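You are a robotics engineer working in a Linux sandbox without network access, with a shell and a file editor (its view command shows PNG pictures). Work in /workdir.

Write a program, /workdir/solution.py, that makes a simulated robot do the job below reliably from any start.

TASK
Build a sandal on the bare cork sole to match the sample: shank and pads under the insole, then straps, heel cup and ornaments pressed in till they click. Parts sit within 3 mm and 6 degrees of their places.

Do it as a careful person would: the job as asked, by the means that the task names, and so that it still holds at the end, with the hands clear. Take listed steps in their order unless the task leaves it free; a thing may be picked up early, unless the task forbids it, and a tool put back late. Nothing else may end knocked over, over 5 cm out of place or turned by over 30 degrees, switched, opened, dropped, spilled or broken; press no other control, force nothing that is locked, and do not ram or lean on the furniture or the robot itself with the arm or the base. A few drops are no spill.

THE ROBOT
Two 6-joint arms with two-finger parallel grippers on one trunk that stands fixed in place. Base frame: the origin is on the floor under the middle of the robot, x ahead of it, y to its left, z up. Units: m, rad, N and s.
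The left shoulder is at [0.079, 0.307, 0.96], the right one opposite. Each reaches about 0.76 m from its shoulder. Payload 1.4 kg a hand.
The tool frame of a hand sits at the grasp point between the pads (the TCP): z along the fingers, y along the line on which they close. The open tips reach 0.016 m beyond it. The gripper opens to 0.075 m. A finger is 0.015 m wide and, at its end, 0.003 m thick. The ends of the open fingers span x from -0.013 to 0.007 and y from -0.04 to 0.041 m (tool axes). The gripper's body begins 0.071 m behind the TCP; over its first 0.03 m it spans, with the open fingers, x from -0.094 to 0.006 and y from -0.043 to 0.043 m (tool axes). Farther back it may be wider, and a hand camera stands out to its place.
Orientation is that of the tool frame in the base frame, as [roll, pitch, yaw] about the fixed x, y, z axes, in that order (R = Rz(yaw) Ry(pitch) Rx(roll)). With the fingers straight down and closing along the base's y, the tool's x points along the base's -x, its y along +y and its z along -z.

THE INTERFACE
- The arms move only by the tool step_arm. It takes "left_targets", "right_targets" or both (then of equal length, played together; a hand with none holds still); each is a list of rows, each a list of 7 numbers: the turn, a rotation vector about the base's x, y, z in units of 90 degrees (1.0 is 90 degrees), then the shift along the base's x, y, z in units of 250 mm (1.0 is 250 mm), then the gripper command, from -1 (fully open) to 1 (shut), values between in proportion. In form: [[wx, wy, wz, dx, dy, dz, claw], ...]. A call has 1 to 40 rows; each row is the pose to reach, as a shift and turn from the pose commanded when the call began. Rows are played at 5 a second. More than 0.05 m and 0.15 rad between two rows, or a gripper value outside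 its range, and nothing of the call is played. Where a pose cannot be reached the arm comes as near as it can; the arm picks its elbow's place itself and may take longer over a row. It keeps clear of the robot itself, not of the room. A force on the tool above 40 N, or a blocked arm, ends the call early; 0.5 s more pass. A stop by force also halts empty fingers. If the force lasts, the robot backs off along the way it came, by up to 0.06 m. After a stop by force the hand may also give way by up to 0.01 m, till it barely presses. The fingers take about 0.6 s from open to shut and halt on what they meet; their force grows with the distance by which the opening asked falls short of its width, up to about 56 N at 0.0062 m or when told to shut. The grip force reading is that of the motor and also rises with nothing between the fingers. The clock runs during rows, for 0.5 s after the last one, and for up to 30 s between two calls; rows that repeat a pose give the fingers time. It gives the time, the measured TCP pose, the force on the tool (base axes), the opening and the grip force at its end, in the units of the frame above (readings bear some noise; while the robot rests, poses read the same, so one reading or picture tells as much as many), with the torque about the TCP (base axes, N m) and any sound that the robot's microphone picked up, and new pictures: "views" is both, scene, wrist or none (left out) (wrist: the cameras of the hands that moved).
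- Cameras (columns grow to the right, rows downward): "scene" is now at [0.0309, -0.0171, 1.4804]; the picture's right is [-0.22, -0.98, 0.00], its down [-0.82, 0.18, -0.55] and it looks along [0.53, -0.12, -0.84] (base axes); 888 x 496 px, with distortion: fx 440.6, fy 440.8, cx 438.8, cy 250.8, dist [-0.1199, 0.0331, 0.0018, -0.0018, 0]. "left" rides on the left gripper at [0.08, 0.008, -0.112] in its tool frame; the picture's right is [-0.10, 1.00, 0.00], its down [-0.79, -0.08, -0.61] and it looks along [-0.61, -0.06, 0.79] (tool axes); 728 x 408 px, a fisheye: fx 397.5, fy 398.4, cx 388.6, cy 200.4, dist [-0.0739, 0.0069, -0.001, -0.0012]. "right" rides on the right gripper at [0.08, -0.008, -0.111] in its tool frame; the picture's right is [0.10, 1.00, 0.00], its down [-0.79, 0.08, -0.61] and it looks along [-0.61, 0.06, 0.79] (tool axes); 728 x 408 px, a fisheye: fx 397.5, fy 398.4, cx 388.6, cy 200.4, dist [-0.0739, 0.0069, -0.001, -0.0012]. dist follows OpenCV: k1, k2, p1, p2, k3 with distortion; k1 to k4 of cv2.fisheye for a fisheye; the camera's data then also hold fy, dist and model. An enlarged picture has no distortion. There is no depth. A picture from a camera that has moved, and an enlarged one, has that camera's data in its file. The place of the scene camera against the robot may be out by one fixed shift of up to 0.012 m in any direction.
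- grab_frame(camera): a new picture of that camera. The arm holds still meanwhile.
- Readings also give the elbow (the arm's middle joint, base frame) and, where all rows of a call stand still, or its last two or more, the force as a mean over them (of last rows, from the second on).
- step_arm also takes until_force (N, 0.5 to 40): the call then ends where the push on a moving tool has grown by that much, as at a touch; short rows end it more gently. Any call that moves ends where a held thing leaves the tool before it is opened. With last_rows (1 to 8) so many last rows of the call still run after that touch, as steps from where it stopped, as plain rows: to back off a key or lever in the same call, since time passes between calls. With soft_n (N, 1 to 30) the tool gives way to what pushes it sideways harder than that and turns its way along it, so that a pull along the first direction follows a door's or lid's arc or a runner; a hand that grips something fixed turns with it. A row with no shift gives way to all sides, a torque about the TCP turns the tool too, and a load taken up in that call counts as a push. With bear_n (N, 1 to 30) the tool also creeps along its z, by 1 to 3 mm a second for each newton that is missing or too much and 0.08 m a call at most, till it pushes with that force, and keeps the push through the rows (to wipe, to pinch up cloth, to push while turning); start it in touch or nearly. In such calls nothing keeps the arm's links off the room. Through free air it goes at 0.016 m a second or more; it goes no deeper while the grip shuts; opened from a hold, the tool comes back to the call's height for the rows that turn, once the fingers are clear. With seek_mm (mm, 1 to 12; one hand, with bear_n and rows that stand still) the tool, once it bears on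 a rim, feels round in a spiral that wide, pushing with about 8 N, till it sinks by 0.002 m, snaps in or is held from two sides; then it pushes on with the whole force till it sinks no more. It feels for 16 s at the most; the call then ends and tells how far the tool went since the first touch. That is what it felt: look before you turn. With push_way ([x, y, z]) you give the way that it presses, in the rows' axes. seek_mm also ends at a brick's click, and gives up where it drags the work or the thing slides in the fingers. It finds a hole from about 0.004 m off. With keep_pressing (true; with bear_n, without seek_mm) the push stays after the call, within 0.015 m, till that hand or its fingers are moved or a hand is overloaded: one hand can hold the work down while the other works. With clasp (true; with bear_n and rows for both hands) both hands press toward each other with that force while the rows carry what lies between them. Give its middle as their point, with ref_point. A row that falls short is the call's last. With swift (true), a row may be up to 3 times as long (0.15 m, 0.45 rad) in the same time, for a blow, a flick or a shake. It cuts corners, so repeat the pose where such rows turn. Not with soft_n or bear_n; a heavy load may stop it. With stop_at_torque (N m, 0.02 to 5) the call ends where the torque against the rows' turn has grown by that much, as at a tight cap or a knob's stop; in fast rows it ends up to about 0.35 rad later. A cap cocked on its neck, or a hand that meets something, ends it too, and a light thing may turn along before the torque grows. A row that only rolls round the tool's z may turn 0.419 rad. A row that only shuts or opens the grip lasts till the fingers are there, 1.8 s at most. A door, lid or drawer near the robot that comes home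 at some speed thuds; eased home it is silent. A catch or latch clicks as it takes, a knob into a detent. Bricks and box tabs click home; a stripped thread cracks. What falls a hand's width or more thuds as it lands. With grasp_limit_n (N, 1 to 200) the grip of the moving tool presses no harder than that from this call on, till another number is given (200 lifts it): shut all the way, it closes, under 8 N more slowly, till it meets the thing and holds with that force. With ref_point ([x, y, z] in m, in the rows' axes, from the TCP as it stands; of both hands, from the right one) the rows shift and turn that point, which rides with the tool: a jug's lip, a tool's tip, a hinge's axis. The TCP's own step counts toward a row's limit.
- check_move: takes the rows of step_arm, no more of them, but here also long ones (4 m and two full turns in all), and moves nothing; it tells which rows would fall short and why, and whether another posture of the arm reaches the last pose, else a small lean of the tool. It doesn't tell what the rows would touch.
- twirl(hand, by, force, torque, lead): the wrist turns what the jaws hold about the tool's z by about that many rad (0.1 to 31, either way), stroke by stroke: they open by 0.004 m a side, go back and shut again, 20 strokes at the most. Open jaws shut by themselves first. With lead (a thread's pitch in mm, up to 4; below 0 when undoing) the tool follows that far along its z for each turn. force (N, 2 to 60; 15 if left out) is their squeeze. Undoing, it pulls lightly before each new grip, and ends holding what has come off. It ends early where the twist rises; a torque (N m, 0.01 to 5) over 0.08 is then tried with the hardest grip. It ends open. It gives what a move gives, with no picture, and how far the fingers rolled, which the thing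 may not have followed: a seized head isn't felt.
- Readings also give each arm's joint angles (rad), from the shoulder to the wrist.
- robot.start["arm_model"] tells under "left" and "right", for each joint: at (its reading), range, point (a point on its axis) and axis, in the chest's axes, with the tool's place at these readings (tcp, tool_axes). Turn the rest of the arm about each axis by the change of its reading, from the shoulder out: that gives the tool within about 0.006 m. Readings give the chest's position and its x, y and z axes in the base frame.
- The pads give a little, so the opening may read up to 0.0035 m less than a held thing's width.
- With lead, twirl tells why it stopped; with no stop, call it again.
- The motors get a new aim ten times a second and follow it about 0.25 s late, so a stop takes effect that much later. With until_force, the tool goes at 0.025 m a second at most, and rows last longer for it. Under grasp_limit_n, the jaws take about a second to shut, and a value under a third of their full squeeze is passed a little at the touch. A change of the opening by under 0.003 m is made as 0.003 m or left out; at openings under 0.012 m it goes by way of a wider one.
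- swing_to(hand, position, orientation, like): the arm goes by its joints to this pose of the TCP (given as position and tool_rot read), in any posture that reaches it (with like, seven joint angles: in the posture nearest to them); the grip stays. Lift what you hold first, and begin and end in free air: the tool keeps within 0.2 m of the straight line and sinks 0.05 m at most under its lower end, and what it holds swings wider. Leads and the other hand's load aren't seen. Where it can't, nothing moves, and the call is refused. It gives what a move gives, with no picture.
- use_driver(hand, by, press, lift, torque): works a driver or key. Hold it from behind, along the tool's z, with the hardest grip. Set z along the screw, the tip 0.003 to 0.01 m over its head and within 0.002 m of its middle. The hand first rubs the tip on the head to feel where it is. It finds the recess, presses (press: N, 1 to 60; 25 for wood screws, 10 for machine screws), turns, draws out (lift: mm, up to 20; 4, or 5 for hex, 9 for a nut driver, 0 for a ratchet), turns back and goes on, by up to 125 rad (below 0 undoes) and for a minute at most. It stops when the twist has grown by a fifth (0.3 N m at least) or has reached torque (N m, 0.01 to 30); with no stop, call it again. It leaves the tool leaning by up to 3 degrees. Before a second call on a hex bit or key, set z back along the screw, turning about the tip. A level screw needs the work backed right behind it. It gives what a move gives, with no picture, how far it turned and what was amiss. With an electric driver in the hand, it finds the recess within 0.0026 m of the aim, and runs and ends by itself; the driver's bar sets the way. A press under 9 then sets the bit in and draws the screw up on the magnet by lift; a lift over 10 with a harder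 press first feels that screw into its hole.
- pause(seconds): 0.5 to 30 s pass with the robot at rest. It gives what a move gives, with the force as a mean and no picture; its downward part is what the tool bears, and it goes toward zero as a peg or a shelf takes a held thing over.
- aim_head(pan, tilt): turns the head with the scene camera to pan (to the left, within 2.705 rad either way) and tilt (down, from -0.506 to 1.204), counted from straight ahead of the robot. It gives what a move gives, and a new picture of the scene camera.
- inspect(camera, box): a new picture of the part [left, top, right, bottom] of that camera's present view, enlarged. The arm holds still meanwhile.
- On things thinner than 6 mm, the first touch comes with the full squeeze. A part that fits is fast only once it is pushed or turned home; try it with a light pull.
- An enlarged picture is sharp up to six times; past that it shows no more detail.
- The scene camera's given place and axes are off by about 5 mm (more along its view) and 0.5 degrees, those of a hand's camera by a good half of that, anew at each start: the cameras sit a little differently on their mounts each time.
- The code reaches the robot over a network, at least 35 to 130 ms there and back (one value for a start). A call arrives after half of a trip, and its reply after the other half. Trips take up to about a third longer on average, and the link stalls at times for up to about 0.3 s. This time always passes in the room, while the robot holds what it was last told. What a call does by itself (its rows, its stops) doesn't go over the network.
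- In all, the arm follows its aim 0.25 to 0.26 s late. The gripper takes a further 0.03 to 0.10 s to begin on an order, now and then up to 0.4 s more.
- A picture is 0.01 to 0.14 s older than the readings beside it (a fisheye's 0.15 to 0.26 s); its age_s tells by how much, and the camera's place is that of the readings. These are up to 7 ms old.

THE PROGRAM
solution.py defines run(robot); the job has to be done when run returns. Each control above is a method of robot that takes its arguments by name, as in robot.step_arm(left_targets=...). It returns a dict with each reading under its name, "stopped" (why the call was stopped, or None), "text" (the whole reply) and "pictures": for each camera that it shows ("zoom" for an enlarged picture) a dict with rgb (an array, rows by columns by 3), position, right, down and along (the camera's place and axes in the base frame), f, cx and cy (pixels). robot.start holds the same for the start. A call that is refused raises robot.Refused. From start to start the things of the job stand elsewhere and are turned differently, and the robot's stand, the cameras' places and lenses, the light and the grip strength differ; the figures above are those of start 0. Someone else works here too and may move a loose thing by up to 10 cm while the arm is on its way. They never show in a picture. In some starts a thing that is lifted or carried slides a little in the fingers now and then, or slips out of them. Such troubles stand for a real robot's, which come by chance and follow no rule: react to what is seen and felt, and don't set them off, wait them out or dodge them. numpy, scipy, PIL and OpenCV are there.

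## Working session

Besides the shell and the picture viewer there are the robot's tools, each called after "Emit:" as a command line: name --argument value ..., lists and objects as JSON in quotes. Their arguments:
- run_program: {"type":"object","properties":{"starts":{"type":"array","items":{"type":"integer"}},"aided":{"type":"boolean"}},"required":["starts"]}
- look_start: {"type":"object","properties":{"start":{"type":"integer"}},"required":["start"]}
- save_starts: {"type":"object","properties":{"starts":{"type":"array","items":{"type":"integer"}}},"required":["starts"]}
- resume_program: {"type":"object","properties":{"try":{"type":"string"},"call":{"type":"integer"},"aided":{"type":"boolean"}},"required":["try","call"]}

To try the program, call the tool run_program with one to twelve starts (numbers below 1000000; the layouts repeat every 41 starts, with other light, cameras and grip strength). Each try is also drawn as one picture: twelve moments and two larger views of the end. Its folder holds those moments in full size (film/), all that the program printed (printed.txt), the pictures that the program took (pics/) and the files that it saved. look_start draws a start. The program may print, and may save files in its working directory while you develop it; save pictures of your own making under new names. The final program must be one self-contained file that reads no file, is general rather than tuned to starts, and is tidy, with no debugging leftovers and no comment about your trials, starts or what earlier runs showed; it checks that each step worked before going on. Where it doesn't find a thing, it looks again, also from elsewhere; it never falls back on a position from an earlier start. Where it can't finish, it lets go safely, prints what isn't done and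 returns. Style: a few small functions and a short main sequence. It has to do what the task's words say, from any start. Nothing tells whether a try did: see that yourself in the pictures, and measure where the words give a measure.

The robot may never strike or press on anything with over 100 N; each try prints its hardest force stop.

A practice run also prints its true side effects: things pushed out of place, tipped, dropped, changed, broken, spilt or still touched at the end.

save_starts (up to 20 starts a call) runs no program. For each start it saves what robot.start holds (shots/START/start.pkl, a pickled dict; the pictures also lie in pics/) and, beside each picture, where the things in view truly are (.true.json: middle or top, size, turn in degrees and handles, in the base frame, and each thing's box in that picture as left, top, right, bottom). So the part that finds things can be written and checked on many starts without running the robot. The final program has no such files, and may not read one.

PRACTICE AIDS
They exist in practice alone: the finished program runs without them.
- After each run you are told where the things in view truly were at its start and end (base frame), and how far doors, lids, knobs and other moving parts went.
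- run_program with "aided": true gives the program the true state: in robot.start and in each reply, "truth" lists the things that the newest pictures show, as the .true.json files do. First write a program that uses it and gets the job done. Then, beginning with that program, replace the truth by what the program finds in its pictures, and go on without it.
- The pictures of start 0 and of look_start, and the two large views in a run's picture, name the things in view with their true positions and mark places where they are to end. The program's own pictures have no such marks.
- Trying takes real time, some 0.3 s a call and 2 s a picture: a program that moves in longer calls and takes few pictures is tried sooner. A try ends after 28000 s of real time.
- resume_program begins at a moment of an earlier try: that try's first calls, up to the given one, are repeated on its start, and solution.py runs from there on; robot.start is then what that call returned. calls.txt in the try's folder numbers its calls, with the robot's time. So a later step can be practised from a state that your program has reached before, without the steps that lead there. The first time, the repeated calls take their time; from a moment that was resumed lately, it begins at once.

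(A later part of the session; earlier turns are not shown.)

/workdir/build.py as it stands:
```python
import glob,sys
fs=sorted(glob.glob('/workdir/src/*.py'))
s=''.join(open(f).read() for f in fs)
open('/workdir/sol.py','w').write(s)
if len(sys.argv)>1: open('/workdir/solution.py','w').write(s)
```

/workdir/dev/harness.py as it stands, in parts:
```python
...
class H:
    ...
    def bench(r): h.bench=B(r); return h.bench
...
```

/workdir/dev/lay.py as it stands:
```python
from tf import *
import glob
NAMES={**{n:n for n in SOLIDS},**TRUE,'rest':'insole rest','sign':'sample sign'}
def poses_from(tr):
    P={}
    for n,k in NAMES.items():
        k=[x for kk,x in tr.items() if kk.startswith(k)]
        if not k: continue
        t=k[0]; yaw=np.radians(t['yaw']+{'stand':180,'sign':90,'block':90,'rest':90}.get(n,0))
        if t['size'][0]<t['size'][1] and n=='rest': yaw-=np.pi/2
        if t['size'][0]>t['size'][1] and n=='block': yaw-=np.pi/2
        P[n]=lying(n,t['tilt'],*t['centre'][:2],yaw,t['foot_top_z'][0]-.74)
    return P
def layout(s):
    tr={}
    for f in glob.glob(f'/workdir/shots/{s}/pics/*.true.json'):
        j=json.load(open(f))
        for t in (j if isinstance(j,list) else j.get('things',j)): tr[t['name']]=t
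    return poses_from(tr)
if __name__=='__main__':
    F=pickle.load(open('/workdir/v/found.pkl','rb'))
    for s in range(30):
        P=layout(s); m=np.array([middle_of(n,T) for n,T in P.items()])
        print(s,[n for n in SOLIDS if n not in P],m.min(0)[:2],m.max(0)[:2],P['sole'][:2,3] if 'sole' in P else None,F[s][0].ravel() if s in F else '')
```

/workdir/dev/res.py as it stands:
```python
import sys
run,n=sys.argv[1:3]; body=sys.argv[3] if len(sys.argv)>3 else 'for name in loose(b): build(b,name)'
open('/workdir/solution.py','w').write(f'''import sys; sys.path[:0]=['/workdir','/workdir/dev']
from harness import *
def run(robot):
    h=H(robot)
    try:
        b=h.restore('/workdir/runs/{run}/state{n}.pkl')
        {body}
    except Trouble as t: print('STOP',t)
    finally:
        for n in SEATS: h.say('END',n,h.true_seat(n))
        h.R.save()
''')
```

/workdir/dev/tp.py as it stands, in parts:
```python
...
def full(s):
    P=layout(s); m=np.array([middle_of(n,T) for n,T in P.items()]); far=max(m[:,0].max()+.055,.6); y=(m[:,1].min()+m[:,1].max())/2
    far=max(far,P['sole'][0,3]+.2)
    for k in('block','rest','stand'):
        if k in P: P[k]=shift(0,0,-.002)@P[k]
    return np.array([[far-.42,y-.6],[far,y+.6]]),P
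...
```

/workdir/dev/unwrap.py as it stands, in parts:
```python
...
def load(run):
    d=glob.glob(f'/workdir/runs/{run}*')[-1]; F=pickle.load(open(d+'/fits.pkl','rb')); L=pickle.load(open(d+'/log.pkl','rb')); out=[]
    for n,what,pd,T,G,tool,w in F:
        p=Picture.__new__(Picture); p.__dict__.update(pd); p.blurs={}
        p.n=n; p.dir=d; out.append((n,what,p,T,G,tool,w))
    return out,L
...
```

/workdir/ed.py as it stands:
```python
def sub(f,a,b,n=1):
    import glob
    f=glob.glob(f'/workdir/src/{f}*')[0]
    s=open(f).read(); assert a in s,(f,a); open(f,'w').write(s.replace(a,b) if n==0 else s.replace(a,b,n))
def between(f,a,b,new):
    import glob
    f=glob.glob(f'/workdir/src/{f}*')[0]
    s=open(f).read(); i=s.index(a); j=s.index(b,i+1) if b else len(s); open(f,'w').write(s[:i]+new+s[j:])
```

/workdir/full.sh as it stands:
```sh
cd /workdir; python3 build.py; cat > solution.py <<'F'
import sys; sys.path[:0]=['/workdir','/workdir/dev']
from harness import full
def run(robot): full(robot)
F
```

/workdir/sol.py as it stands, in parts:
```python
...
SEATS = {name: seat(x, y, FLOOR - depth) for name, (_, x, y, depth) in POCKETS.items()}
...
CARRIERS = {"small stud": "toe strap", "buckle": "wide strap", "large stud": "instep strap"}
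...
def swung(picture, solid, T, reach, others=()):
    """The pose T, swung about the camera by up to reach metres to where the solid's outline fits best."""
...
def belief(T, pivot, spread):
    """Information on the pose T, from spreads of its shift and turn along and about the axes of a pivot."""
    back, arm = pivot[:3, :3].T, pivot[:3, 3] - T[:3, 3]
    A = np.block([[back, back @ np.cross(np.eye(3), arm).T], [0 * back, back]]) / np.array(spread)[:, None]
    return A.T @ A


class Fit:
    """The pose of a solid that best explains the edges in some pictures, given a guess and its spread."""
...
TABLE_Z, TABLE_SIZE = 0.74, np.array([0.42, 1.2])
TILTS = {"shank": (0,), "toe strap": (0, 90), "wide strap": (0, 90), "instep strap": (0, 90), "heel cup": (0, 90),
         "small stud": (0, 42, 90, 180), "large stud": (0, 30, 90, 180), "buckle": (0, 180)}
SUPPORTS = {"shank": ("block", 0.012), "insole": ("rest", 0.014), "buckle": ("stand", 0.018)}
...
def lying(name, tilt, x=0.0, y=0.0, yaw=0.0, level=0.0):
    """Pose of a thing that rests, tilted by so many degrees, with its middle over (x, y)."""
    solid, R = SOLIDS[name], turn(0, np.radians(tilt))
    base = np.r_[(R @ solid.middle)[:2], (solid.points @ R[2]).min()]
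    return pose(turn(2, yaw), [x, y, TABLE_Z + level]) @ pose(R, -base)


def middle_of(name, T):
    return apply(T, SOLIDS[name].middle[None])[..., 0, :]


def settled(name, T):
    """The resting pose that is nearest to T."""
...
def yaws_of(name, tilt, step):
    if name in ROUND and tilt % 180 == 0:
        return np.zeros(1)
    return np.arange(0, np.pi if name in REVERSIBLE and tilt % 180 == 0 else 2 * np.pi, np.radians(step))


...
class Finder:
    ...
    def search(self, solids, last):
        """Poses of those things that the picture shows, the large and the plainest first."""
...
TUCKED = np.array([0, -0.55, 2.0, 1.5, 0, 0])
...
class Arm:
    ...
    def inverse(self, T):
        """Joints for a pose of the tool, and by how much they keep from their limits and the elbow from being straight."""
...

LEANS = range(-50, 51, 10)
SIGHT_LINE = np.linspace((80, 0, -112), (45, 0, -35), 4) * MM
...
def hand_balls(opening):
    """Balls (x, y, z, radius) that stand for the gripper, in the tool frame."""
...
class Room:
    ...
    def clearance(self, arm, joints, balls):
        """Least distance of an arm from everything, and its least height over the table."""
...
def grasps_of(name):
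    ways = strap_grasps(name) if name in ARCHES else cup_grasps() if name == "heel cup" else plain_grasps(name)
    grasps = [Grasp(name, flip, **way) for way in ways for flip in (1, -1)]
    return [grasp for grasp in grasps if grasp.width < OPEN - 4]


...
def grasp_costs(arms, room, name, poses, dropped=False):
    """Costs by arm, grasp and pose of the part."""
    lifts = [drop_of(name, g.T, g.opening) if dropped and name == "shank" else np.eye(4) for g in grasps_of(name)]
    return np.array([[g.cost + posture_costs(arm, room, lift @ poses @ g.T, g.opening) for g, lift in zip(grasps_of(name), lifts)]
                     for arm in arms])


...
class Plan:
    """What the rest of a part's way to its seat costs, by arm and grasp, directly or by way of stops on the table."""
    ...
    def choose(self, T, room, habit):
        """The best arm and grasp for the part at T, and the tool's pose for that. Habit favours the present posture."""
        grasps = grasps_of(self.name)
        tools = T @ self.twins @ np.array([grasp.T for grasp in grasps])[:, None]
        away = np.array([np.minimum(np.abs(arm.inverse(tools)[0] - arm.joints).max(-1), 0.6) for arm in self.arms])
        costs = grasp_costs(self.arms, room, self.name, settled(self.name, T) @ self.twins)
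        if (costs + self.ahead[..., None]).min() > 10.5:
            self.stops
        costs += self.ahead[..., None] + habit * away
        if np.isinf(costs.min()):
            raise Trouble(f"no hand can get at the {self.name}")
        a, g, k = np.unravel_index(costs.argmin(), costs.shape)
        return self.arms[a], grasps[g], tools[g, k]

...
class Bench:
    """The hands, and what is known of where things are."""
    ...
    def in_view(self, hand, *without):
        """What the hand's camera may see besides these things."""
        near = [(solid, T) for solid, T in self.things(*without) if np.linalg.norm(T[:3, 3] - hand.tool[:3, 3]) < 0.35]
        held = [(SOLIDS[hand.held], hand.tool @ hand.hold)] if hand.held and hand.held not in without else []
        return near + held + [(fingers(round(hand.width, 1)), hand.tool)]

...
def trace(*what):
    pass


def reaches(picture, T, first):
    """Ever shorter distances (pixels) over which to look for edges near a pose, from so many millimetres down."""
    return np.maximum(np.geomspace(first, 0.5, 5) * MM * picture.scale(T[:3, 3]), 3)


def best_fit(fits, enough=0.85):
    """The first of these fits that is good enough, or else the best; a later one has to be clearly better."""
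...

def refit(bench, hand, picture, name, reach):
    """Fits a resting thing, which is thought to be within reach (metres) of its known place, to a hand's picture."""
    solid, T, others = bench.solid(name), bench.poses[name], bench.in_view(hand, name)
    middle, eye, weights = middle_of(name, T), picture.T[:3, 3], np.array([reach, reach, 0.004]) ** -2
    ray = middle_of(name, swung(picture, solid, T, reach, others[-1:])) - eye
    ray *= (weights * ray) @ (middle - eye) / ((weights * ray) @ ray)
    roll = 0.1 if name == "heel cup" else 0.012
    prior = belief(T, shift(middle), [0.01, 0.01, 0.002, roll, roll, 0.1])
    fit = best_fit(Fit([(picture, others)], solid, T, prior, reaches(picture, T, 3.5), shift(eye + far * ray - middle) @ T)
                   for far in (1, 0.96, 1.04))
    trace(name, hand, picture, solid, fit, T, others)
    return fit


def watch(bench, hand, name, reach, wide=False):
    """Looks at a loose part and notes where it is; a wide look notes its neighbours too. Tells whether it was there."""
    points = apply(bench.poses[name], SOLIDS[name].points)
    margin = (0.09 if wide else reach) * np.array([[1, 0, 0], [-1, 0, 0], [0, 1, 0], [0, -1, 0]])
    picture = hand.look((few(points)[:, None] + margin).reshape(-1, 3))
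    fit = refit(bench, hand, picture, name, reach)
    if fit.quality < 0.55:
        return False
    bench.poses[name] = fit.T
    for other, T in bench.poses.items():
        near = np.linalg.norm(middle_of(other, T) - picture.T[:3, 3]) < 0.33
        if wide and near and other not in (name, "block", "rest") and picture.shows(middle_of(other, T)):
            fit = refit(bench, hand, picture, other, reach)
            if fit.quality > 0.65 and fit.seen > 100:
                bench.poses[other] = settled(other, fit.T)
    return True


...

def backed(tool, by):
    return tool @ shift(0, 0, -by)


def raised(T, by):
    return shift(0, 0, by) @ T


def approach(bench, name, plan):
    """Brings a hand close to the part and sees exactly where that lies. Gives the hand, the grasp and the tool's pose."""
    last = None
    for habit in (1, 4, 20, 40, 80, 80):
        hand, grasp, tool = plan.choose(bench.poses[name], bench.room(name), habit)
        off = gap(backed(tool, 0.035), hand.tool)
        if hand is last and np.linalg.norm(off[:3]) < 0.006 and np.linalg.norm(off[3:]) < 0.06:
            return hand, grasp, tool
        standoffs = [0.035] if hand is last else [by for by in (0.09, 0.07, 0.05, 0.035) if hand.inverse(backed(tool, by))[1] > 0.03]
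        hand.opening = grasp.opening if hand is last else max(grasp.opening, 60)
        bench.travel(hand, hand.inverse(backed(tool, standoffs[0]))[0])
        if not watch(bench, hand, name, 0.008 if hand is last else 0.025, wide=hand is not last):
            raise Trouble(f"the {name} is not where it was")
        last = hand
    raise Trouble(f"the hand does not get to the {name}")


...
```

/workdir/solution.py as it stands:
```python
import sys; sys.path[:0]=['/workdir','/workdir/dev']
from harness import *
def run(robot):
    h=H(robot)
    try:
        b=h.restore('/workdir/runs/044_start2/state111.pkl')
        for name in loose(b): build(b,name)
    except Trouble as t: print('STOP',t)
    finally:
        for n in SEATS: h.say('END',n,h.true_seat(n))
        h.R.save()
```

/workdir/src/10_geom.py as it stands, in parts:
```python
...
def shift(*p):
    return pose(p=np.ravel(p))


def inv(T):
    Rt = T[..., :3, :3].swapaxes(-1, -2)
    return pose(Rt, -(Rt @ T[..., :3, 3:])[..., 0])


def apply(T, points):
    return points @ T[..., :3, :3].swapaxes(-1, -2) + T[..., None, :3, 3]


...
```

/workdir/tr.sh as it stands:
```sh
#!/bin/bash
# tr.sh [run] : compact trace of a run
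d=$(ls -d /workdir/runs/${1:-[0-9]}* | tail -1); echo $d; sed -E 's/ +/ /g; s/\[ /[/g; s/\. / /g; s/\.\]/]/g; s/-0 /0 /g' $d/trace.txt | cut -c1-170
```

View /workdir/v/m.png

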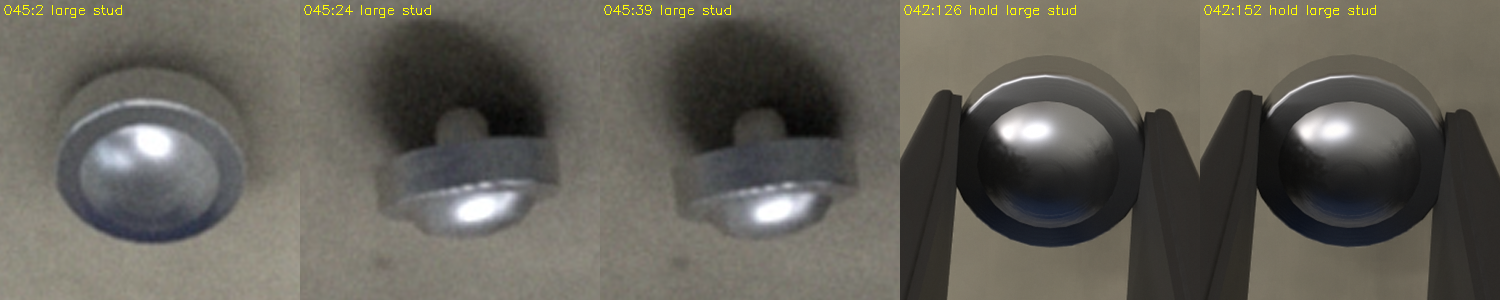

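```bash
cd /workdir; python3 - <<'E'
from ed import *
sub('60','away = np.array([np.minimum(np.abs(arm.inverse(tools)[0] - arm.joints).max(-1), 0.6) for arm in self.arms])',
 'hovers = backed(tools, STANDOFF)\n        away = np.array([np.minimum(np.abs(arm.inverse(hovers)[0] - arm.joints).max(-1), 0.6) for arm in self.arms])')
sub('60','LEANS = range(-50, 51, 10)','LEANS, STANDOFF = range(-50, 51, 10), 0.035')
between('80','def backed','def approach','')
sub('10','def inv(T):','''def backed(tool, by):
    return tool @ shift(0, 0, -by)


def raised(T, by):
    return shift(0, 0, by) @ T


def inv(T):''')
sub('80','backed(tool, 0.035), hand.tool','backed(tool, STANDOFF), hand.tool')
sub('80','standoffs = [0.035] if hand is last else [by for by in (0.09, 0.07, 0.05, 0.035) if hand.inverse(backed(tool, by))[1] > 0.03]',
 'far = [by for by in (0.09, 0.07, 0.05) if hand is not last and hand.inverse(backed(tool, by))[1] > 0.03]')
sub('80','backed(tool, standoffs[0])','backed(tool, max(far, default=STANDOFF))')
between('70','def refit','def watch','''def refit(bench, hand, picture, name, reach, upset=False):
    """Fits a thing that lies within reach (metres) of its known place to a hand's picture; it may also have been upset."""
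    solid, known, others = bench.solid(name), bench.poses[name], bench.in_view(hand, name)
    middle, eye, weights = middle_of(name, known), picture.T[:3, 3], np.array([reach, reach, 0.004]) ** -2

    def fits(T, ranges):
        ray = middle_of(name, swung(picture, solid, T, reach, others[-1:])) - eye
        ray *= (weights * ray) @ (middle_of(name, T) - eye) / ((weights * ray) @ ray)
        roll = 0.1 if name == "heel cup" or name in CARRIERS and T[2, 2] < 0.95 else 0.012
        prior = belief(T, shift(middle), [0.01, 0.01, 0.002, roll, roll, 0.1])
        for far in ranges:
            start = shift(eye + far * ray - middle_of(name, T)) @ T
            yield Fit([(picture, others)], solid, T, prior, reaches(picture, T, 3.5), start)

    fit = best_fit(fits(known, (1, 0.96, 1.04)))
    if upset and fit.quality < 0.75:
        level = apply(known, solid.points)[:, 2].min() - TABLE_Z
        poses = [lying(name, tilt, *middle[:2], yaw, level) for tilt in TILTS[name] for yaw in yaws_of(name, tilt, 20)]
        fit = max(fit, *(next(fits(T, (1,))) for T in poses), key=lambda f: f.quality + 0.1 * (f is fit))
    trace(name, hand, picture, solid, fit, known, others)
    return fit


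''')
sub('70','fit = refit(bench, hand, picture, name, reach)\n    if fit.quality < 0.55','fit = refit(bench, hand, picture, name, reach, name in CARRIERS)\n    if fit.quality < 0.55')
sub('40','(0, 30, 90, 180)','(0, 31, 90, 180)')
E
python3 build.py; python3 - <<'E'
import sys; sys.path[:0]=['/workdir','/workdir/dev']
from unwrap import *
F,L=load('045')
for i in (8,10,24):
    print([ (t['centre'],t['tilt']) for t in L[i].get('truth') or [] if 'large' in t['name']])
E
python3 dev/res.py 044_start2 111
```

```text
[([0.315, -0.318, 0.747], 0)]
[([0.307, -0.25, 0.747], 31)]
[([0.307, -0.25, 0.747], 31)]
```

Emit:
resume_program --try "044_start2" --call 535 --aided true

```text
start 2: the program ran to its end; ended at 1048 s after 29 calls; force stops 0; side effects: none; picture: runs/046_start2/film.png
truly, at the start (base frame, m): cork sole middle [0.478, -0.024, 0.757], turned 179.0 degrees; shoe shank middle [0.438, 0.174, 0.755], turned -159.0 degrees; heel pad middle [0.45, 0.319, 0.744], turned 146.0 degrees; forefoot pad middle [0.529, 0.254, 0.744], turned 40.0 degrees; leather insole middle [0.325, 0.26, 0.756], turned -180.0 degrees; heel cup middle [0.606, -0.389, 0.763], turned -66.0 degrees; toe strap middle [0.359, -0.134, 0.749], turned -34.0 degrees; wide strap middle [0.354, 0.066, 0.757], turned -39.0 degrees; instep strap middle [0.413, -0.44, 0.753], turned 21.0 degrees; small dome stud middle [0.468, -0.43, 0.747], turned -154.0 degrees; sandal buckle middle [0.52, -0.277, 0.762], turned 153.0 degrees; large dome stud middle [0.315, -0.318, 0.747], turned -25.0 degrees; shank block middle [0.438, 0.174, 0.746], turned -69.0 degrees; insole rest middle [0.325, 0.262, 0.747], turned -90.0 degrees; ornament stand middle [0.486, -0.26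, 0.749], turned -117.0 degrees; finished sandal middle [0.617, -0.002, 0.795], turned 179.0 degrees
truly, at the end (base frame, m): cork sole middle [0.478, -0.025, 0.757], turned 178.0 degrees; leather insole middle [0.477, -0.024, 0.773], turned 179.0 degrees; heel cup middle [0.481, 0.07, 0.803], turned 178.0 degrees; toe strap middle [0.473, -0.098, 0.782], turned -1.0 degrees; wide strap middle [0.478, -0.055, 0.791], turned -2.0 degrees; instep strap middle [0.48, -0.003, 0.802], turned 178.0 degrees; small dome stud middle [0.473, -0.098, 0.803], turned -143.0 degrees; sandal buckle middle [0.478, -0.055, 0.819], turned 178.0 degrees; large dome stud middle [0.48, -0.003, 0.842], turned 76.0 degrees; finished sandal middle [0.617, -0.002, 0.795], turned 179.0 degrees; shank block middle [0.438, 0.174, 0.746], turned -69.0 degrees; sample sign middle [0.64, -0.205, 0.765], turned -90.0 degrees; ornament stand middle [0.486, -0.26, 0.749], turned -117.0 degrees; insole rest middle [0.325, 0.262, 0.747], turned -90.0 degrees
```

```bash
cd /workdir; ./tr.sh | grep -v END| cut -c1-150 | head -70
```

```text
/workdir/runs/046_start2
[2] large stud r q 0.96 n 379 [-1.9 -0.9 -2.6 0 0.1 -0.1]
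[4] large stud r q 0.95 n 368 [0.5 -0.4 0.5 -0.9 0.1 -0.8]
[5] at grasp [1.6 -0.8 0.4 1.2 -2.8 0.1]
[6] gripped large stud 20.7 22.000000130503928 29.2
[8] hold large stud r q 0.81 n 528 [-0.5 -0.2 -0.1 -0.5 3.3 0.6]
[10] hold large stud r q 0.88 n 529 [0.2 0 0.1 -0.1 -1.2 -0.1]
[10] sole r q 0.59 n 609 [0.1 0.1 1.4 -0.3 0.6 -0.4]
[10] carrier r q 0.79 n 389 [0.3 0.2 0.4 0.6 0.2 -0.8]
[13] hold large stud r q 0.89 n 520 [0 0 0 -0.1 -0.4 0 ]
[13] sole r q 0.61 n 627 [0.9 -1.3 0 0 -0.3 -0.1]
[13] carrier r q 0.64 n 299 [0 0.2 -0.5 0.3 -0.2 -0.1]
[13] touch [-1.6 -0.5 0 -0.3 0.9 -0.6] stretch [1.1 -0.1 -1.7] TRUE [-1.8 -7 -0.2] yaw 79.0 tilt 4
[15] hold large stud r q 0.91 n 528 [0.4 0 -0.3 -0.2 0.1 0 ]
[15] sole r q 0.60 n 592 [-0.7 0.7 0 0 0.4 0 ]
[15] carrier r q 0.77 n 367 [0.4 0.3 0.3 0.7 0.2 -0.7]
[15] aim [1 0.6 -6.5 0.8 0.7 -0.6] miss 2.5 tilt 0.9 TRUE [0.2 0 7.8] yaw 79.0 tilt 3
[17] hold large stud r q 0.93 n 528 [0.2 0.1 -0.1 0 -0.1 0 ]
[17] sole r q 0.59 n 604 [0 -0.2 0.7 -0.2 0.1 -0.1]
[17] carrier r q 0.82 n 381 [0.4 0.3 0.1 0.7 0.1 -0.9]
[17] aim [-2.3 -1.5 -7 0 1.5 0.5] miss 1.2 tilt 0.9 TRUE [3.2 2 7.8] yaw 78.0 tilt 2
[19] hold large stud r q 0.90 n 530 [0 0 0 -0.2 0 0 ]
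[19] sole r q 0.58 n 595 [-0.3 0.2 0.1 0 0 0 ]
[19] carrier r q 0.79 n 368 [0.3 0.3 0.2 0.6 0.2 -0.7]
[19] aim [-1.7 -1.1 -6.7 0.3 1.4 0.5] miss 0.5 tilt 1.0 TRUE [2.2 1 7.8] yaw 78.0 tilt 2
[20] landed [-0.6 0.3 -2 -0.8 -0.6 -0.5]
[22] sole r q 0.59 n 609 [0.3 -1.6 -1.1 0.1 0 -0.1]
[22] carrier r q 0.78 n 349 [0.5 0.7 0.4 0.7 0.3 -0.1]
[22] down [-1.9 -0.4 -5.4 -0.9 -0.1 -0.8] TRUE [-0.8 0 -4.2] yaw 78.0 tilt 1
[24] pressed 12 [-2.4 -0.6 -1.8 -0.7 0.3 -0.3] [0.3, 0.3, 11.8] 0 TRUE [-0.8 0 1.4] yaw 78.0 tilt 1
[25] pressed 19 [-4.3 -1.3 -4.5 -1 0.7 -0.1] [-1.9, -0.4, 17.1] 1 TRUE [-0.8 0 0.4] yaw 78.0 tilt 1
[29] BUILT large stud TRUE [-0.8 0 0.4] yaw 78.0 tilt 0
[29] CHECKPOINT large stud t 1047.7 wall 58
```

View /workdir/runs/046_start2/film.png

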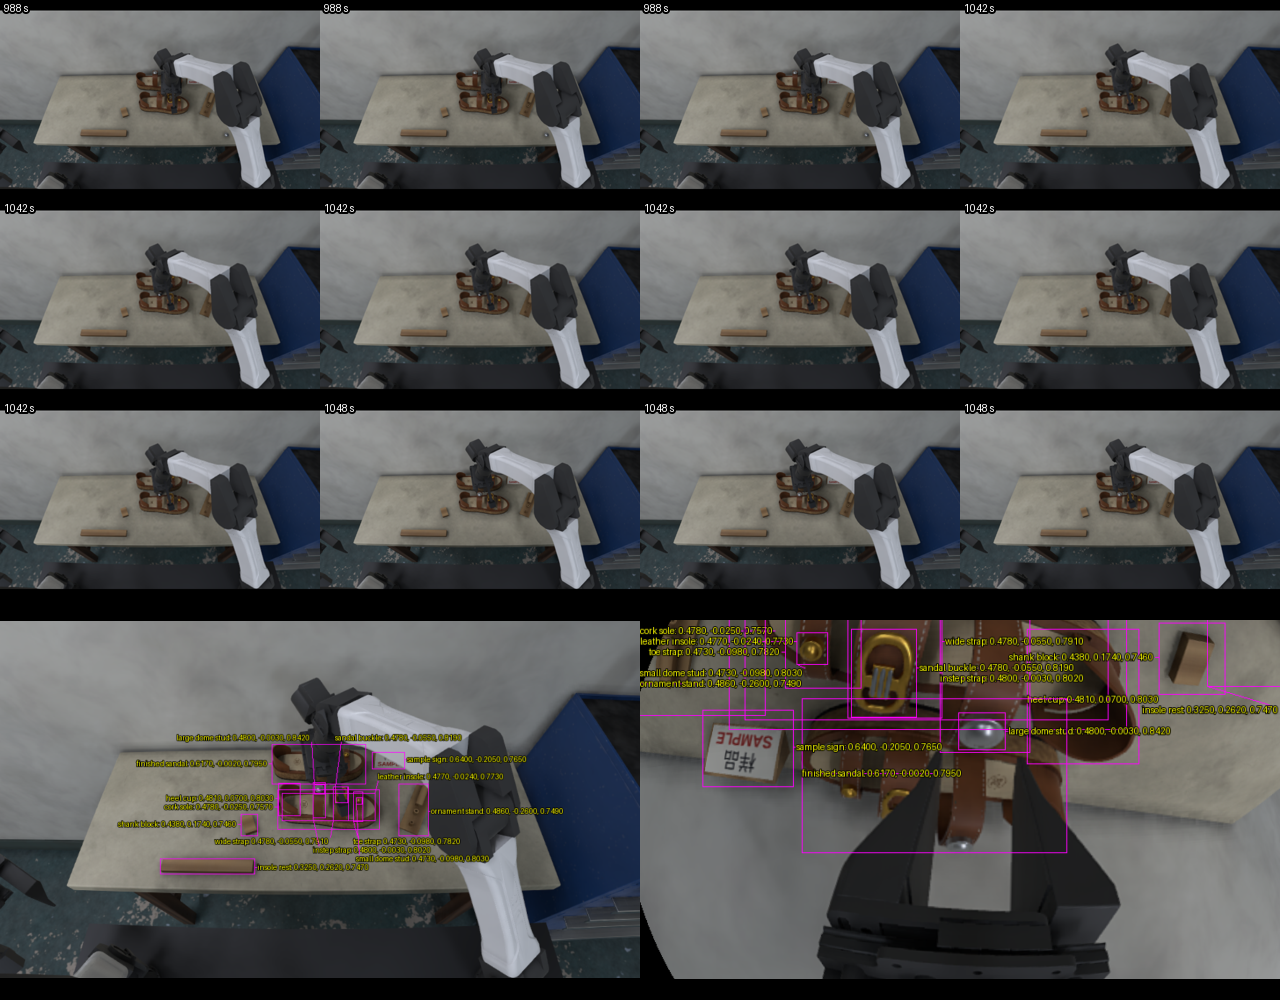

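```bash
cd /workdir; ./full.sh; cat > sum.sh <<'E'
#!/bin/bash
# summary of runs with prefix $1
for d in /workdir/runs/$1*; do echo "== $(basename $d) $(grep -h WALL $d/trace.txt) built $(grep -c BUILT $d/trace.txt) landings $(grep -c '] down' $d/trace.txt) picks $(grep -c gripped $d/trace.txt) strokes $(grep -c 'stroke 0.8' $d/trace.txt)"; grep -h -E "TROUBLE" $d/trace.txt | cut -c1-110 | head -${2:-8}; grep -h -E "\] END" $d/trace.txt | python3 -c "
import sys,re
for l in sys.stdin:
    m=re.search(r'END (.*) TRUE \[(.*)\] yaw (.*) tilt (.*)',l)
    if not m: print('   ?',l.strip()); continue
    v=[float(x) for x in m[2].split()]
    if sum(x*x for x in v)**.5>2.6 or float(m[4])>3 or abs(float(m[3]))>3 and 'stud' not in m[1] and m[1]!='heel pad': print('   OFF',m[1],v,m[3],m[4],end=';')
print()"; done
E
chmod +x sum.sh
```

```text
(no output)
```

Emit:
run_program --starts '[3]' --aided true

```text
start 3: the program ran to its end; ended at 260 s after 141 calls; force stops 0; side effects: none; picture: runs/047_start3/film.png
truly, at the start (base frame, m): cork sole middle [0.476, 0.166, 0.757], turned 178.0 degrees; shoe shank middle [0.53, 0.484, 0.755], turned -173.0 degrees; heel pad middle [0.478, 0.376, 0.744], turned -152.0 degrees; forefoot pad middle [0.651, 0.325, 0.744], turned 135.0 degrees; leather insole middle [0.33, 0.388, 0.756], turned 178.0 degrees; heel cup middle [0.504, -0.032, 0.763], turned 7.0 degrees; toe strap middle [0.355, 0.108, 0.749], turned 164.0 degrees; wide strap middle [0.356, 0.201, 0.757], turned -176.0 degrees; instep strap middle [0.398, -0.244, 0.753], turned -48.0 degrees; small dome stud middle [0.503, -0.273, 0.747], turned -101.0 degrees; sandal buckle middle [0.515, -0.116, 0.762], turned -171.0 degrees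; large dome stud middle [0.333, -0.119, 0.747], turned -137.0 degrees; insole rest middle [0.331, 0.389, 0.747], turned -92.0 degrees; ornament stand middle [0.478, -0.121, 0.749], turned -81.0 degrees; finished sandal middle [0.603, 0.153, 0.795], turned 179.0 degrees; shank block middle [0.53, 0.484, 0.746], turned -83.0 degrees
truly, at the end (base frame, m): cork sole middle [0.476, 0.166, 0.757], turned 178.0 degrees; shoe shank middle [0.482, 0.187, 0.773], turned -8.0 degrees; heel pad middle [0.478, 0.376, 0.744], turned -152.0 degrees; forefoot pad middle [0.651, 0.325, 0.744], turned 135.0 degrees; leather insole middle [0.33, 0.388, 0.756], turned 178.0 degrees; heel cup middle [0.504, -0.032, 0.763], turned 7.0 degrees; toe strap middle [0.355, 0.108, 0.749], turned 164.0 degrees; wide strap middle [0.356, 0.201, 0.757], turned -176.0 degrees; instep strap middle [0.398, -0.244, 0.753], turned -48.0 degrees; small dome stud middle [0.503, -0.273, 0.747], turned -101.0 degrees; sandal buckle middle [0.515, -0.116, 0.762], turned -171.0 degrees; large dome stud middle [0.333, -0.119, 0.747], turned -137.0 degrees; vacuum flask middle [0.4, -0.62, 1.086], turned 0.0 degrees; flask cup middle [0.4, -0.62, 1.192], turned 0.0 degrees
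shank: the arm was stopped
shank: the shank is not where it was
shank: the shank is not where it was
shank: the shank is not where it was
shank: the shank is not where it was
shank: the shank is not where it was
Stopped: the shank could not be fitted. Not fitted: shank, heel pad, forefoot pad, insole, toe strap, wide strap, instep strap, heel cup, small stud, buckle, large stud.
```

Emit:
run_program --starts '[4]' --aided true

```text
start 4: the program ran to its end; ended at 586 s after 349 calls; force stops 0; side effects: none; picture: runs/048_start4/film.png
truly, at the start (base frame, m): cork sole middle [0.468, 0.121, 0.757], turned -179.0 degrees; shoe shank middle [0.535, 0.368, 0.755], turned -179.0 degrees; heel pad middle [0.629, 0.344, 0.744], turned 153.0 degrees; forefoot pad middle [0.362, 0.176, 0.744], turned -10.0 degrees; leather insole middle [0.36, 0.393, 0.756], turned 176.0 degrees; heel cup middle [0.5, -0.072, 0.763], turned -67.0 degrees; toe strap middle [0.367, -0.145, 0.749], turned 89.0 degrees; wide strap middle [0.342, 0.011, 0.757], turned 39.0 degrees; instep strap middle [0.647, -0.28, 0.753], turned -4.0 degrees; small dome stud middle [0.418, -0.058, 0.747], turned -82.0 degrees; sandal buckle middle [0.548, -0.251, 0.762], turned -157.0 degrees; large dome stud middle [0.4, -0.24, 0.747], turned 87.0 degrees; vacuum flask middle [0.4, -0.67, 1.086], turned 0.0 degrees; insole rest middle [0.361, 0.394, 0.747], turned -94.0 degrees; finished sandal middle [0.59, 0.118, 0.795], turned -179.0 degrees; ornament stand middle [0.513, -0.265, 0.749], turned -67.0 degrees
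truly, at the end (base frame, m): cork sole middle [0.467, 0.125, 0.757], turned -179.0 degrees; shoe shank middle [0.468, 0.142, 0.768], turned -179.0 degrees; forefoot pad middle [0.467, 0.071, 0.766], turned 2.0 degrees; leather insole middle [0.467, 0.124, 0.773], turned -179.0 degrees; heel cup middle [0.5, -0.072, 0.763], turned -67.0 degrees; toe strap middle [0.466, 0.051, 0.782], turned 1.0 degrees; wide strap middle [0.469, 0.095, 0.791], turned 1.0 degrees; instep strap middle [0.647, -0.28, 0.753], turned -4.0 degrees; small dome stud middle [0.418, -0.058, 0.747], turned -82.0 degrees; sandal buckle middle [0.548, -0.251, 0.762], turned -157.0 degrees; large dome stud middle [0.4, -0.24, 0.747], turned 87.0 degrees; insole rest middle [0.361, 0.394, 0.747], turned -94.0 degrees; vacuum flask middle [0.4, -0.67, 1.086], turned 0.0 degrees; flask cup middle [0.4, -0.67, 1.192], turned 0.0 degrees
toe strap: the toe strap is not where it was
instep strap: no hand can get at the instep strap
instep strap: no hand can get at the instep strap
instep strap: no hand can get at the instep strap
instep strap: no hand can get at the instep strap
instep strap: no hand can get at the instep strap
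instep strap: no hand can get at the instep strap
Stopped: the instep strap could not be fitted. Not fitted: instep strap, heel cup, small stud, buckle, large stud.
```

```bash
cd /workdir; ./sum.sh 047; ./sum.sh 048
```

```text
== 047_start3 [141] WALL 213 built 0 landings 0 picks 1 strokes 0
[61] TROUBLE the arm was stopped
[79] TROUBLE the shank is not where it was
[94] TROUBLE the shank is not where it was
[109] TROUBLE the shank is not where it was
[124] TROUBLE the shank is not where it was
[139] TROUBLE the shank is not where it was
   OFF shank [3.8, 3.9, 4.9] -6.0 15;   OFF heel pad [-1.8, 119.6, -22.6] 30.0 0;   OFF forefoot pad [177.2, 213.1, -22.6] -43.0 0;   OFF insole [-146.0, 222.0, -17.1] 0.0 0;   OFF toe strap [-116.0, 16.1, -33.2] -14.0 90;   OFF wide strap [-120.6, 65.1, -34.1] 6.0 90;   OFF instep strap [-80.8, -432.0, -49.2] -46.0 90;   OFF heel cup [23.7, -297.2, -30.1] 9.0 90;   OFF small stud [32.0, -364.9, -54.6] 81.0 0;   OFF buckle [38.4, -251.9, -54.9] 11.0 0;   OFF large stud [-145.8, -307.0, -94.6] 45.0 0;
== 048_start4 [349] WALL 486 built 6 landings 6 picks 9 strokes 0
[167] TROUBLE the toe strap is not where it was
[297] TROUBLE no hand can get at the instep strap
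[309] TROUBLE no hand can get at the instep strap
[319] TROUBLE no hand can get at the instep strap
[329] TROUBLE no hand can get at the instep strap
[339] TROUBLE no hand can get at the instep strap
[349] TROUBLE no hand can get at the instep strap
   OFF instep strap [178.4, -427.1, -49.2] -5.0 90;   OFF heel cup [33.9, -296.2, -30.1] -68.0 90;   OFF small stud [-47.9, -108.8, -54.6] -83.0 0;   OFF buckle [78.9, -345.9, -54.9] 22.0 0;   OFF large stud [-68.6, -387.1, -94.6] 86.0 0;
```

```bash
cd /workdir; ./tr.sh 047 | awk -F'[][]' '$2>38 && $2<80' | cut -c1-160; python3 - <<'E'
import sys; sys.path[:0]=['/workdir','/workdir/dev']
from unwrap import *
F,L=load('047')
print(L[61].keys()); print(L[61]['stopped'], L[61].get('text','')[:900])
E
```

```text
[41] calibration r q 0.93 n 589 [5.6 -0.4 1.9 0.5 0.3 0 ]
[44] calibration r q 0.93 n 614 [-3.3 2.3 -0.2 -0.4 0 -0.2]
[46] calibration r q 0.95 n 573 [0.6 2.5 0.9 0 0.2 0.1]
[48] calibration r q 0.95 n 650 [1.7 0.5 -0.1 0.3 0.2 0.1]
[48] residuals [1.4 0.7 0.9 0.8 0.5 0.5]
[48] sole [9 -10.6 0 ] sample [9.1 -11 -0.6] heel p [11.2 -8.1 0.5] insole [6.7 -10.5 0 ] forefo [11.4 -9.5 0.5] shank [11.1 -7.2 0 ] block [11.1 -7.2 0 ] buckl
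[48] CHECKPOINT calibrated t 122.2 wall 101
[53] shank l q 0.98 n 500 [6.3 -1.6 0.8 0.4 0 -1.7]
[53] heel pad l q 0.95 n 305 [2.3 -1.2 -0.8 0.2 -0.1 0.2]
[55] shank l q 0.95 n 499 [-0.6 1 0.3 0.5 0.3 0.1]
[56] at grasp [0.7 0.5 -0.3 8.3 -8 0.6]
[57] gripped shank 13.0 13.999999999985999 26.3
[59] hold shank l q 0.95 n 493 [0.1 -1.1 -0.6 0.1 0.7 0 ]
[61] TROUBLE the arm was stopped
[79] shank r q 0.45 n 471 [12.6 -2.6 0.5 0 0 -1.4]
[79] TROUBLE the shank is not where it was
dict_keys(['stopped', 'text', 'time_s', 'left_position', 'left_tool_rot', 'left_ft_force', 'left_moment', 'left_width', 'left_finger_force', 'left_joint angles', 'left_elbow', 'right_position', 'right_tool_rot', 'right_ft_force', 'right_moment', 'right_width', 'right_finger_force', 'right_joint angles', 'right_elbow', "left joints allow a turn about the tool's z of", 'chest position', 'chest axes', 'head pan, tilt', 'stopped in row 10 (left hand)', 'truth', 'pictures', 'call', 'args', 'n', 'wall'])
stopped in row 10 (left hand): the held thing left the tool; the commanded pose is now the measured one time_s: 154.3
left_position: [0.4808, 0.1882, 0.8011]
left_tool_rot: [3.077, -0.155, -1.566]
left_ft_force: [1.2, -0.2, 0.1]
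left_moment: [0.01, 0.03, 0.0]
left_width: 0.0009
left_finger_force: 0.0
left_joint angles: [0.098, 0.805, 0.0, 1.461, 0.925, 1.41, 1.667]
left_elbow: [0.2691, 0.2789, 1.143]
right_position: [0.1226, -0.4121, 1.0324]
right_tool_rot: [-3.141, 0.236, 2.094]
right_ft_force: [-0.2, 1.4, -0.7]
right_moment: [0.01, 0.01, 0.02]
right_width: 0.0745
right_finger_force: 0.0
right_joint angles: [-1.059, -0.557, 0.0, 1.993, 1.47, 1.567, -0.01]
right_elbow: [0.0021, -0.196, 1.1839]
left joints allow a turn about the tool's z of: [3.84, -0.349]
chest position: [-0.0001, -0.0001, 0.96]
chest axes: [[1.0, 0.0, 0.0], [0.0, 1.0, 0.0], [0.0, 0.0, 1.0]]
head pan, tilt: [0.002, 1.0]
stopped in row 10 (left hand): the held thing left the tool; the commanded pose is now the measured one
```

```bash
cd /workdir; ./tr.sh 048 | grep -E "gripped|put down|touch|down|BUILT|TROUBLE|unseated|instep|CHECK" | cut -c1-135 | head -50; cat dev/tp.py
```

```text
[46] CHECKPOINT calibrated t 106.5 wall 79
[56] gripped shank 12.9 13.999999999985999 28.0
[72] down [-0.3 0.5 -0.7 -0.1 0.4 0.1] TRUE [-0.3 -0.2 -2.1] yaw 0.0 tilt 2
[76] unseated 0.5544701708029337
[76] BUILT shank TRUE [-0.3 -0.2 -0.1] yaw 0.0 tilt 0
[76] CHECKPOINT shank t 156.8 wall 116
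[86] gripped heel pad 33.8 35.700000097981246 15.9
[93] touch [-4.9 1.2 0 0.5 -0.7 -0.1] stretch [1.7 0.2 -2.8] TRUE [-5.1 -19.5 -0.6] yaw -31.0 tilt 1
[99] down [-0.5 0.6 -3.3 0 0.5 0.2] TRUE [-1.1 -0.5 -3.6] yaw -31.0 tilt 1
[103] unseated 0.8426115689354479
[103] BUILT heel pad TRUE [0.5 -0.4 -0.6] yaw -31.0 tilt 0
[103] CHECKPOINT heel pad t 202.5 wall 152
[111] gripped forefoot pad 28.299999999999997 29.999999999969997 16.1
[118] touch [-3.5 0.6 0 0 1 -0.2] stretch [0.3 0 -0.4] TRUE [-2.5 20.1 1.4] yaw -1.0 tilt 3
[132] down [-0.2 0.5 -0.6 0.2 0.5 0 ] TRUE [-1.5 1.1 0.4] yaw 0.0 tilt 2
[136] unseated 1.0748947087705403
[136] BUILT forefoot pad TRUE [-0.5 0.1 -0.6] yaw 0.0 tilt 0
[136] CHECKPOINT forefoot pad t 251.5 wall 199
[142] gripped insole 63.3 66.68829374338898 17.6
[156] down [-0.4 0.1 -0.1 0.6 0.2 -0.1] TRUE [1 -1 2] yaw 0.0 tilt 1
[160] unseated 0.4614154317570327
[160] BUILT insole TRUE [0 -1 -0.1] yaw 0.0 tilt 0
[160] CHECKPOINT insole t 289.2 wall 235
[167] TROUBLE the toe strap is not where it was
[189] gripped toe strap 3.5 5.144202224542067 32.1
[194] put down [-0.8 1.1 -1.9 2.2 1.4 3.7]
[206] gripped toe strap 3.0999999999999996 5.407793240902244 30.7
[212] put down [0.8 -0.2 -1.3 -3 0.1 -0.3]
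[226] gripped toe strap 17.6 17.9000009999801 27.9
[238] down [-1 0.3 -5.6 -0.5 0.9 0.1] TRUE [0.1 1.2 -5.7] yaw 1.0 tilt 0
[246] BUILT toe strap TRUE [0.1 0.2 -0.2] yaw 1.0 tilt 0
[246] CHECKPOINT toe strap t 448.9 wall 354
[257] gripped wide strap 3.0 4.592062949844745 31.1
[263] put down [2.3 2.6 -0.3 8.4 -9.5 2.2]
[275] gripped wide strap 33.599999999999994 33.900001999962086 30.7
[289] down [-0.7 0.5 -7.5 -0.1 0.2 0 ] TRUE [-1.1 0.1 -7.6] yaw 0.0 tilt 0
[297] BUILT wide strap TRUE [-0.1 0.1 -0.1] yaw 0.0 tilt 0
[297] CHECKPOINT wide strap t 549.2 wall 425
[297] TROUBLE no hand can get at the instep strap
[309] TROUBLE no hand can get at the instep strap
[319] TROUBLE no hand can get at the instep strap
[329] TROUBLE no hand can get at the instep strap
[339] TROUBLE no hand can get at the instep strap
[349] TROUBLE no hand can get at the instep strap
[349] END instep strap TRUE [178.4 -427.1 -49.2] yaw -5.0 tilt 90
from lay import *
class A(Arm):
    def __init__(s,side): super().__init__(side); s.joints=TUCKED.copy()
ARMS=[A('left'),A('right')]
ORDER=['shank','heel pad','forefoot pad','insole','toe strap','wide strap','instep strap','heel cup','small stud','buckle','large stud']
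def full(s):
    P=layout(s); m=np.array([middle_of(n,T) for n,T in P.items()]); far=max(m[:,0].max()+.055,.6); y=(m[:,1].min()+m[:,1].max())/2
    far=max(far,P['sole'][0,3]+.2)
    for k in('block','rest','stand'):
        if k in P: P[k]=shift(0,0,-.002)@P[k]
    return np.array([[far-.42,y-.6],[far,y+.6]]),P
def desc(a,g,T): 
    z=(T@g.T)[:3,2]; return f"{a.side[0]}{np.degrees(np.arccos(-z[2])):.0f}"
if __name__=='__main__':
  for s in map(int,sys.argv[1:]):
    tab,P=full(s); built=(); out=[]; t=time.time()
    for n in ORDER:
        if n in P:
            things=lambda:[(sandal(built) if k=='sole' else SOLIDS[k],T) for k,T in P.items() if k!=n]
            room=Room(tab,things()); seat=P['sole']@SEATS[n]
            plan=Plan(ARMS,n,seat,room); txt=''; T=P[n]
            try:
              for k in range(5):
                a,g,tool=plan.choose(T,room,0); grip=g.T; Tt=tool@inv(g.T)
                goal,done=plan.goal(a,grip,g.opening,g.final)
                txt+=(' ' if k==0 else ',')+desc(a,g,Tt)+'>'+desc(a,g,goal)[1:]; T=settled(n,goal)
                if done: break
              else: txt+=' LOOP'
            except Trouble as e: txt+=' FAIL '+str(e)[:8]
            out.append(n[:4]+txt); del P[n]
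        built+=(n,)
    print(s,round(time.time()-t),'s',' | '.join(out),flush=True)
```

```bash
cd /workdir; cat > dev/st.py <<'E'
import sys,pickle,glob; sys.path[:0]=['/workdir','/workdir/dev']
from sol import *
np.set_printoptions(precision=3,suppress=True,linewidth=200)
class A(Arm):
    def __init__(s,side): super().__init__(side); s.joints=TUCKED.copy()
ARMS=[A('left'),A('right')]
def state(run,n):
    d=glob.glob(f'/workdir/runs/{run}*')[-1]; st=pickle.load(open(f'{d}/state{n}.pkl','rb')); b=Bench.__new__(Bench); b.__dict__.update(st); b.hd=b.hands; b.hands=ARMS; return b
E
python3 - <<'E'
import sys; sys.path[:0]=['/workdir','/workdir/dev']
from st import *
import tp
b=state('048',297); print(b.table, tp.full(4)[0]); n='instep strap'; T=b.poses[n]; print(middle_of(n,T),T[:3,:3]); print({k:middle_of(k,v) for k,v in b.poses.items()})
room=b.room(n); pl=Plan(ARMS,n,b.poses['sole']@SEATS[n],room); pl.stops
c=grasp_costs(ARMS,room,n,settled(n,T)@pl.twins); print(np.isfinite(c).sum(), np.isfinite(pl.ahead).sum())
G=grasps_of(n); tools=(settled(n,T)@pl.twins@np.array([g.T for g in G])[:,None]).reshape(-1,4,4)
j,play=ARMS[1].inverse(tools); ok=(play>0.0)&(tools[:,2,2]<-.3)
for i in np.flatnonzero(ok):
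    f,h=room.clearance(ARMS[1],j[i:i+1],hand_balls(G[i//2].opening))
    if h[0]>-.002: print(i//2,tools[i,:3,3],tools[i,:3,2],round(play[i],2),f,h,c[1,i//2,i%2],pl.ahead[1,i//2])
E
```

```text
[[ 0.272 -0.473]
 [ 0.692  0.727]] [[ 0.282 -0.543]
 [ 0.702  0.657]]
[ 0.655 -0.268  0.753] [[ 0.998  0.    -0.062]
 [-0.062  0.    -0.998]
 [ 0.     1.     0.   ]]
{'sole': array([0.473, 0.137, 0.757]), 'sample': array([0.595, 0.131, 0.794]), 'rest': array([0.362, 0.401, 0.747]), 'block': array([0.533, 0.377, 0.746]), 'stand': array([ 0.52 , -0.254,  0.749]), 'sign': array([ 0.642, -0.092,  0.765]), 'buckle': array([ 0.551, -0.237,  0.762]), 'instep strap': array([ 0.655, -0.268,  0.753]), 'heel cup': array([ 0.51 , -0.06 ,  0.764]), 'small stud': array([ 0.426, -0.049,  0.747])}
0 282
129 [ 0.63  -0.295  0.768] [ 0.343 -0.371 -0.863] 0.2 [-0.009] [0.008] inf 16.68403684322072
137 [ 0.664 -0.303  0.768] [ 0.489  0.115 -0.864] 0.17 [-0.034] [0.009] inf 16.63492829555184
140 [ 0.646 -0.304  0.768] [ 0.498 -0.051 -0.866] 0.42 [-0.011] [0.009] inf 16.62464451705443
151 [ 0.646 -0.304  0.768] [ 0.498 -0.045 -0.866] 0.42 [-0.011] [0.009] inf 16.62352222528304
```

```bash
cd /workdir; python3 - <<'E'
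import pickle,cv2,numpy as np,glob
d,T,tr=pickle.load(open('v/top_7.pkl','rb')); a=d['rgb'][200:1250,300:2500]
cv2.imwrite('v/m.png',cv2.resize(a,None,fx=.6,fy=.6,interpolation=cv2.INTER_AREA)[...,::-1])
for s in range(30):
    im=cv2.imread(f'shots/{s}/pics/000_scene.png') ; l=cv2.imread(f'shots/{s}/pics/000_left.png'); r=cv2.imread(f'shots/{s}/pics/000_right.png')
    print(s,[(int(np.percentile(x.mean(2),90)),round((x.max(2)>250).mean(),2)) for x in(im,l,r)],end=' ; ')
E
```

```text
0 [(179, np.float64(0.0)), (160, np.float64(0.0)), (155, np.float64(0.0))] ; 1 [(152, np.float64(0.0)), (151, np.float64(0.0)), (110, np.float64(0.0))] ; 2 [(142, np.float64(0.0)), (144, np.float64(0.0)), (132, np.float64(0.0))] ; 3 [(157, np.float64(0.0)), (125, np.float64(0.0)), (120, np.float64(0.0))] ; 4 [(173, np.float64(0.0)), (132, np.float64(0.0)), (126, np.float64(0.0))] ; 5 [(143, np.float64(0.0)), (137, np.float64(0.0)), (165, np.float64(0.0))] ; 6 [(150, np.float64(0.0)), (137, np.float64(0.0)), (127, np.float64(0.0))] ; 7 [(255, np.float64(0.48)), (152, np.float64(0.0)), (139, np.float64(0.0))] ; 8 [(143, np.float64(0.0)), (135, np.float64(0.0)), (115, np.float64(0.0))] ; 9 [(147, np.float64(0.0)), (124, np.float64(0.0)), (107, np.float64(0.0))] ; 10 [(142, np.float64(0.0)), (134, np.float64(0.0)), (117, np.float64(0.0))] ; 11 [(163, np.float64(0.0)), (127, np.float64(0.0)), (135, np.float64(0.0))] ; 12 [(138, np.float64(0.0)), (144, np.float64(0.0)), (151, np.float64(0.0))] ; 13 [(159, np.float64(0.0)), (136, np.float64(0.0)), (143, np.float64(0.0))] ; 14 [(172, np.float64(0.0)), (160, np.float64(0.0)), (158, np.float64(0.0))] ; 15 [(152, np.float64(0.0)), (146, np.float64(0.0)), (115, np.float64(0.0))] ; 16 [(153, np.float64(0.0)), (145, np.float64(0.0)), (141, np.float64(0.0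))] ; 17 [(133, np.float64(0.0)), (143, np.float64(0.0)), (144, np.float64(0.0))] ; 18 [(129, np.float64(0.0)), (132, np.float64(0.0)), (146, np.float64(0.0))] ; 19 [(136, np.float64(0.0)), (139, np.float64(0.0)), (137, np.float64(0.0))] ; 20 [(151, np.float64(0.0)), (132, np.float64(0.0)), (142, np.float64(0.0))] ; 21 [(142, np.float64(0.0)), (125, np.float64(0.0)), (126, np.float64(0.0))] ; 22 [(145, np.float64(0.0)), (150, np.float64(0.0)), (124, np.float64(0.0))] ; 23 [(173, np.float64(0.0)), (152, np.float64(0.0)), (187, np.float64(0.0))] ; 24 [(153, np.float64(0.0)), (144, np.float64(0.0)), (130, np.float64(0.0))] ; 25 [(151, np.float64(0.0)), (142, np.float64(0.0)), (123, np.float64(0.0))] ; 26 [(155, np.float64(0.0)), (134, np.float64(0.0)), (113, np.float64(0.0))] ; 27 [(146, np.float64(0.0)), (131, np.float64(0.0)), (107, np.float64(0.0))] ; 28 [(156, np.float64(0.0)), (141, np.float64(0.0)), (123, np.float64(0.0))] ; 29 [(143, np.float64(0.0)), (126, np.float64(0.0)), (118, np.float64(0.0))] ; 
```

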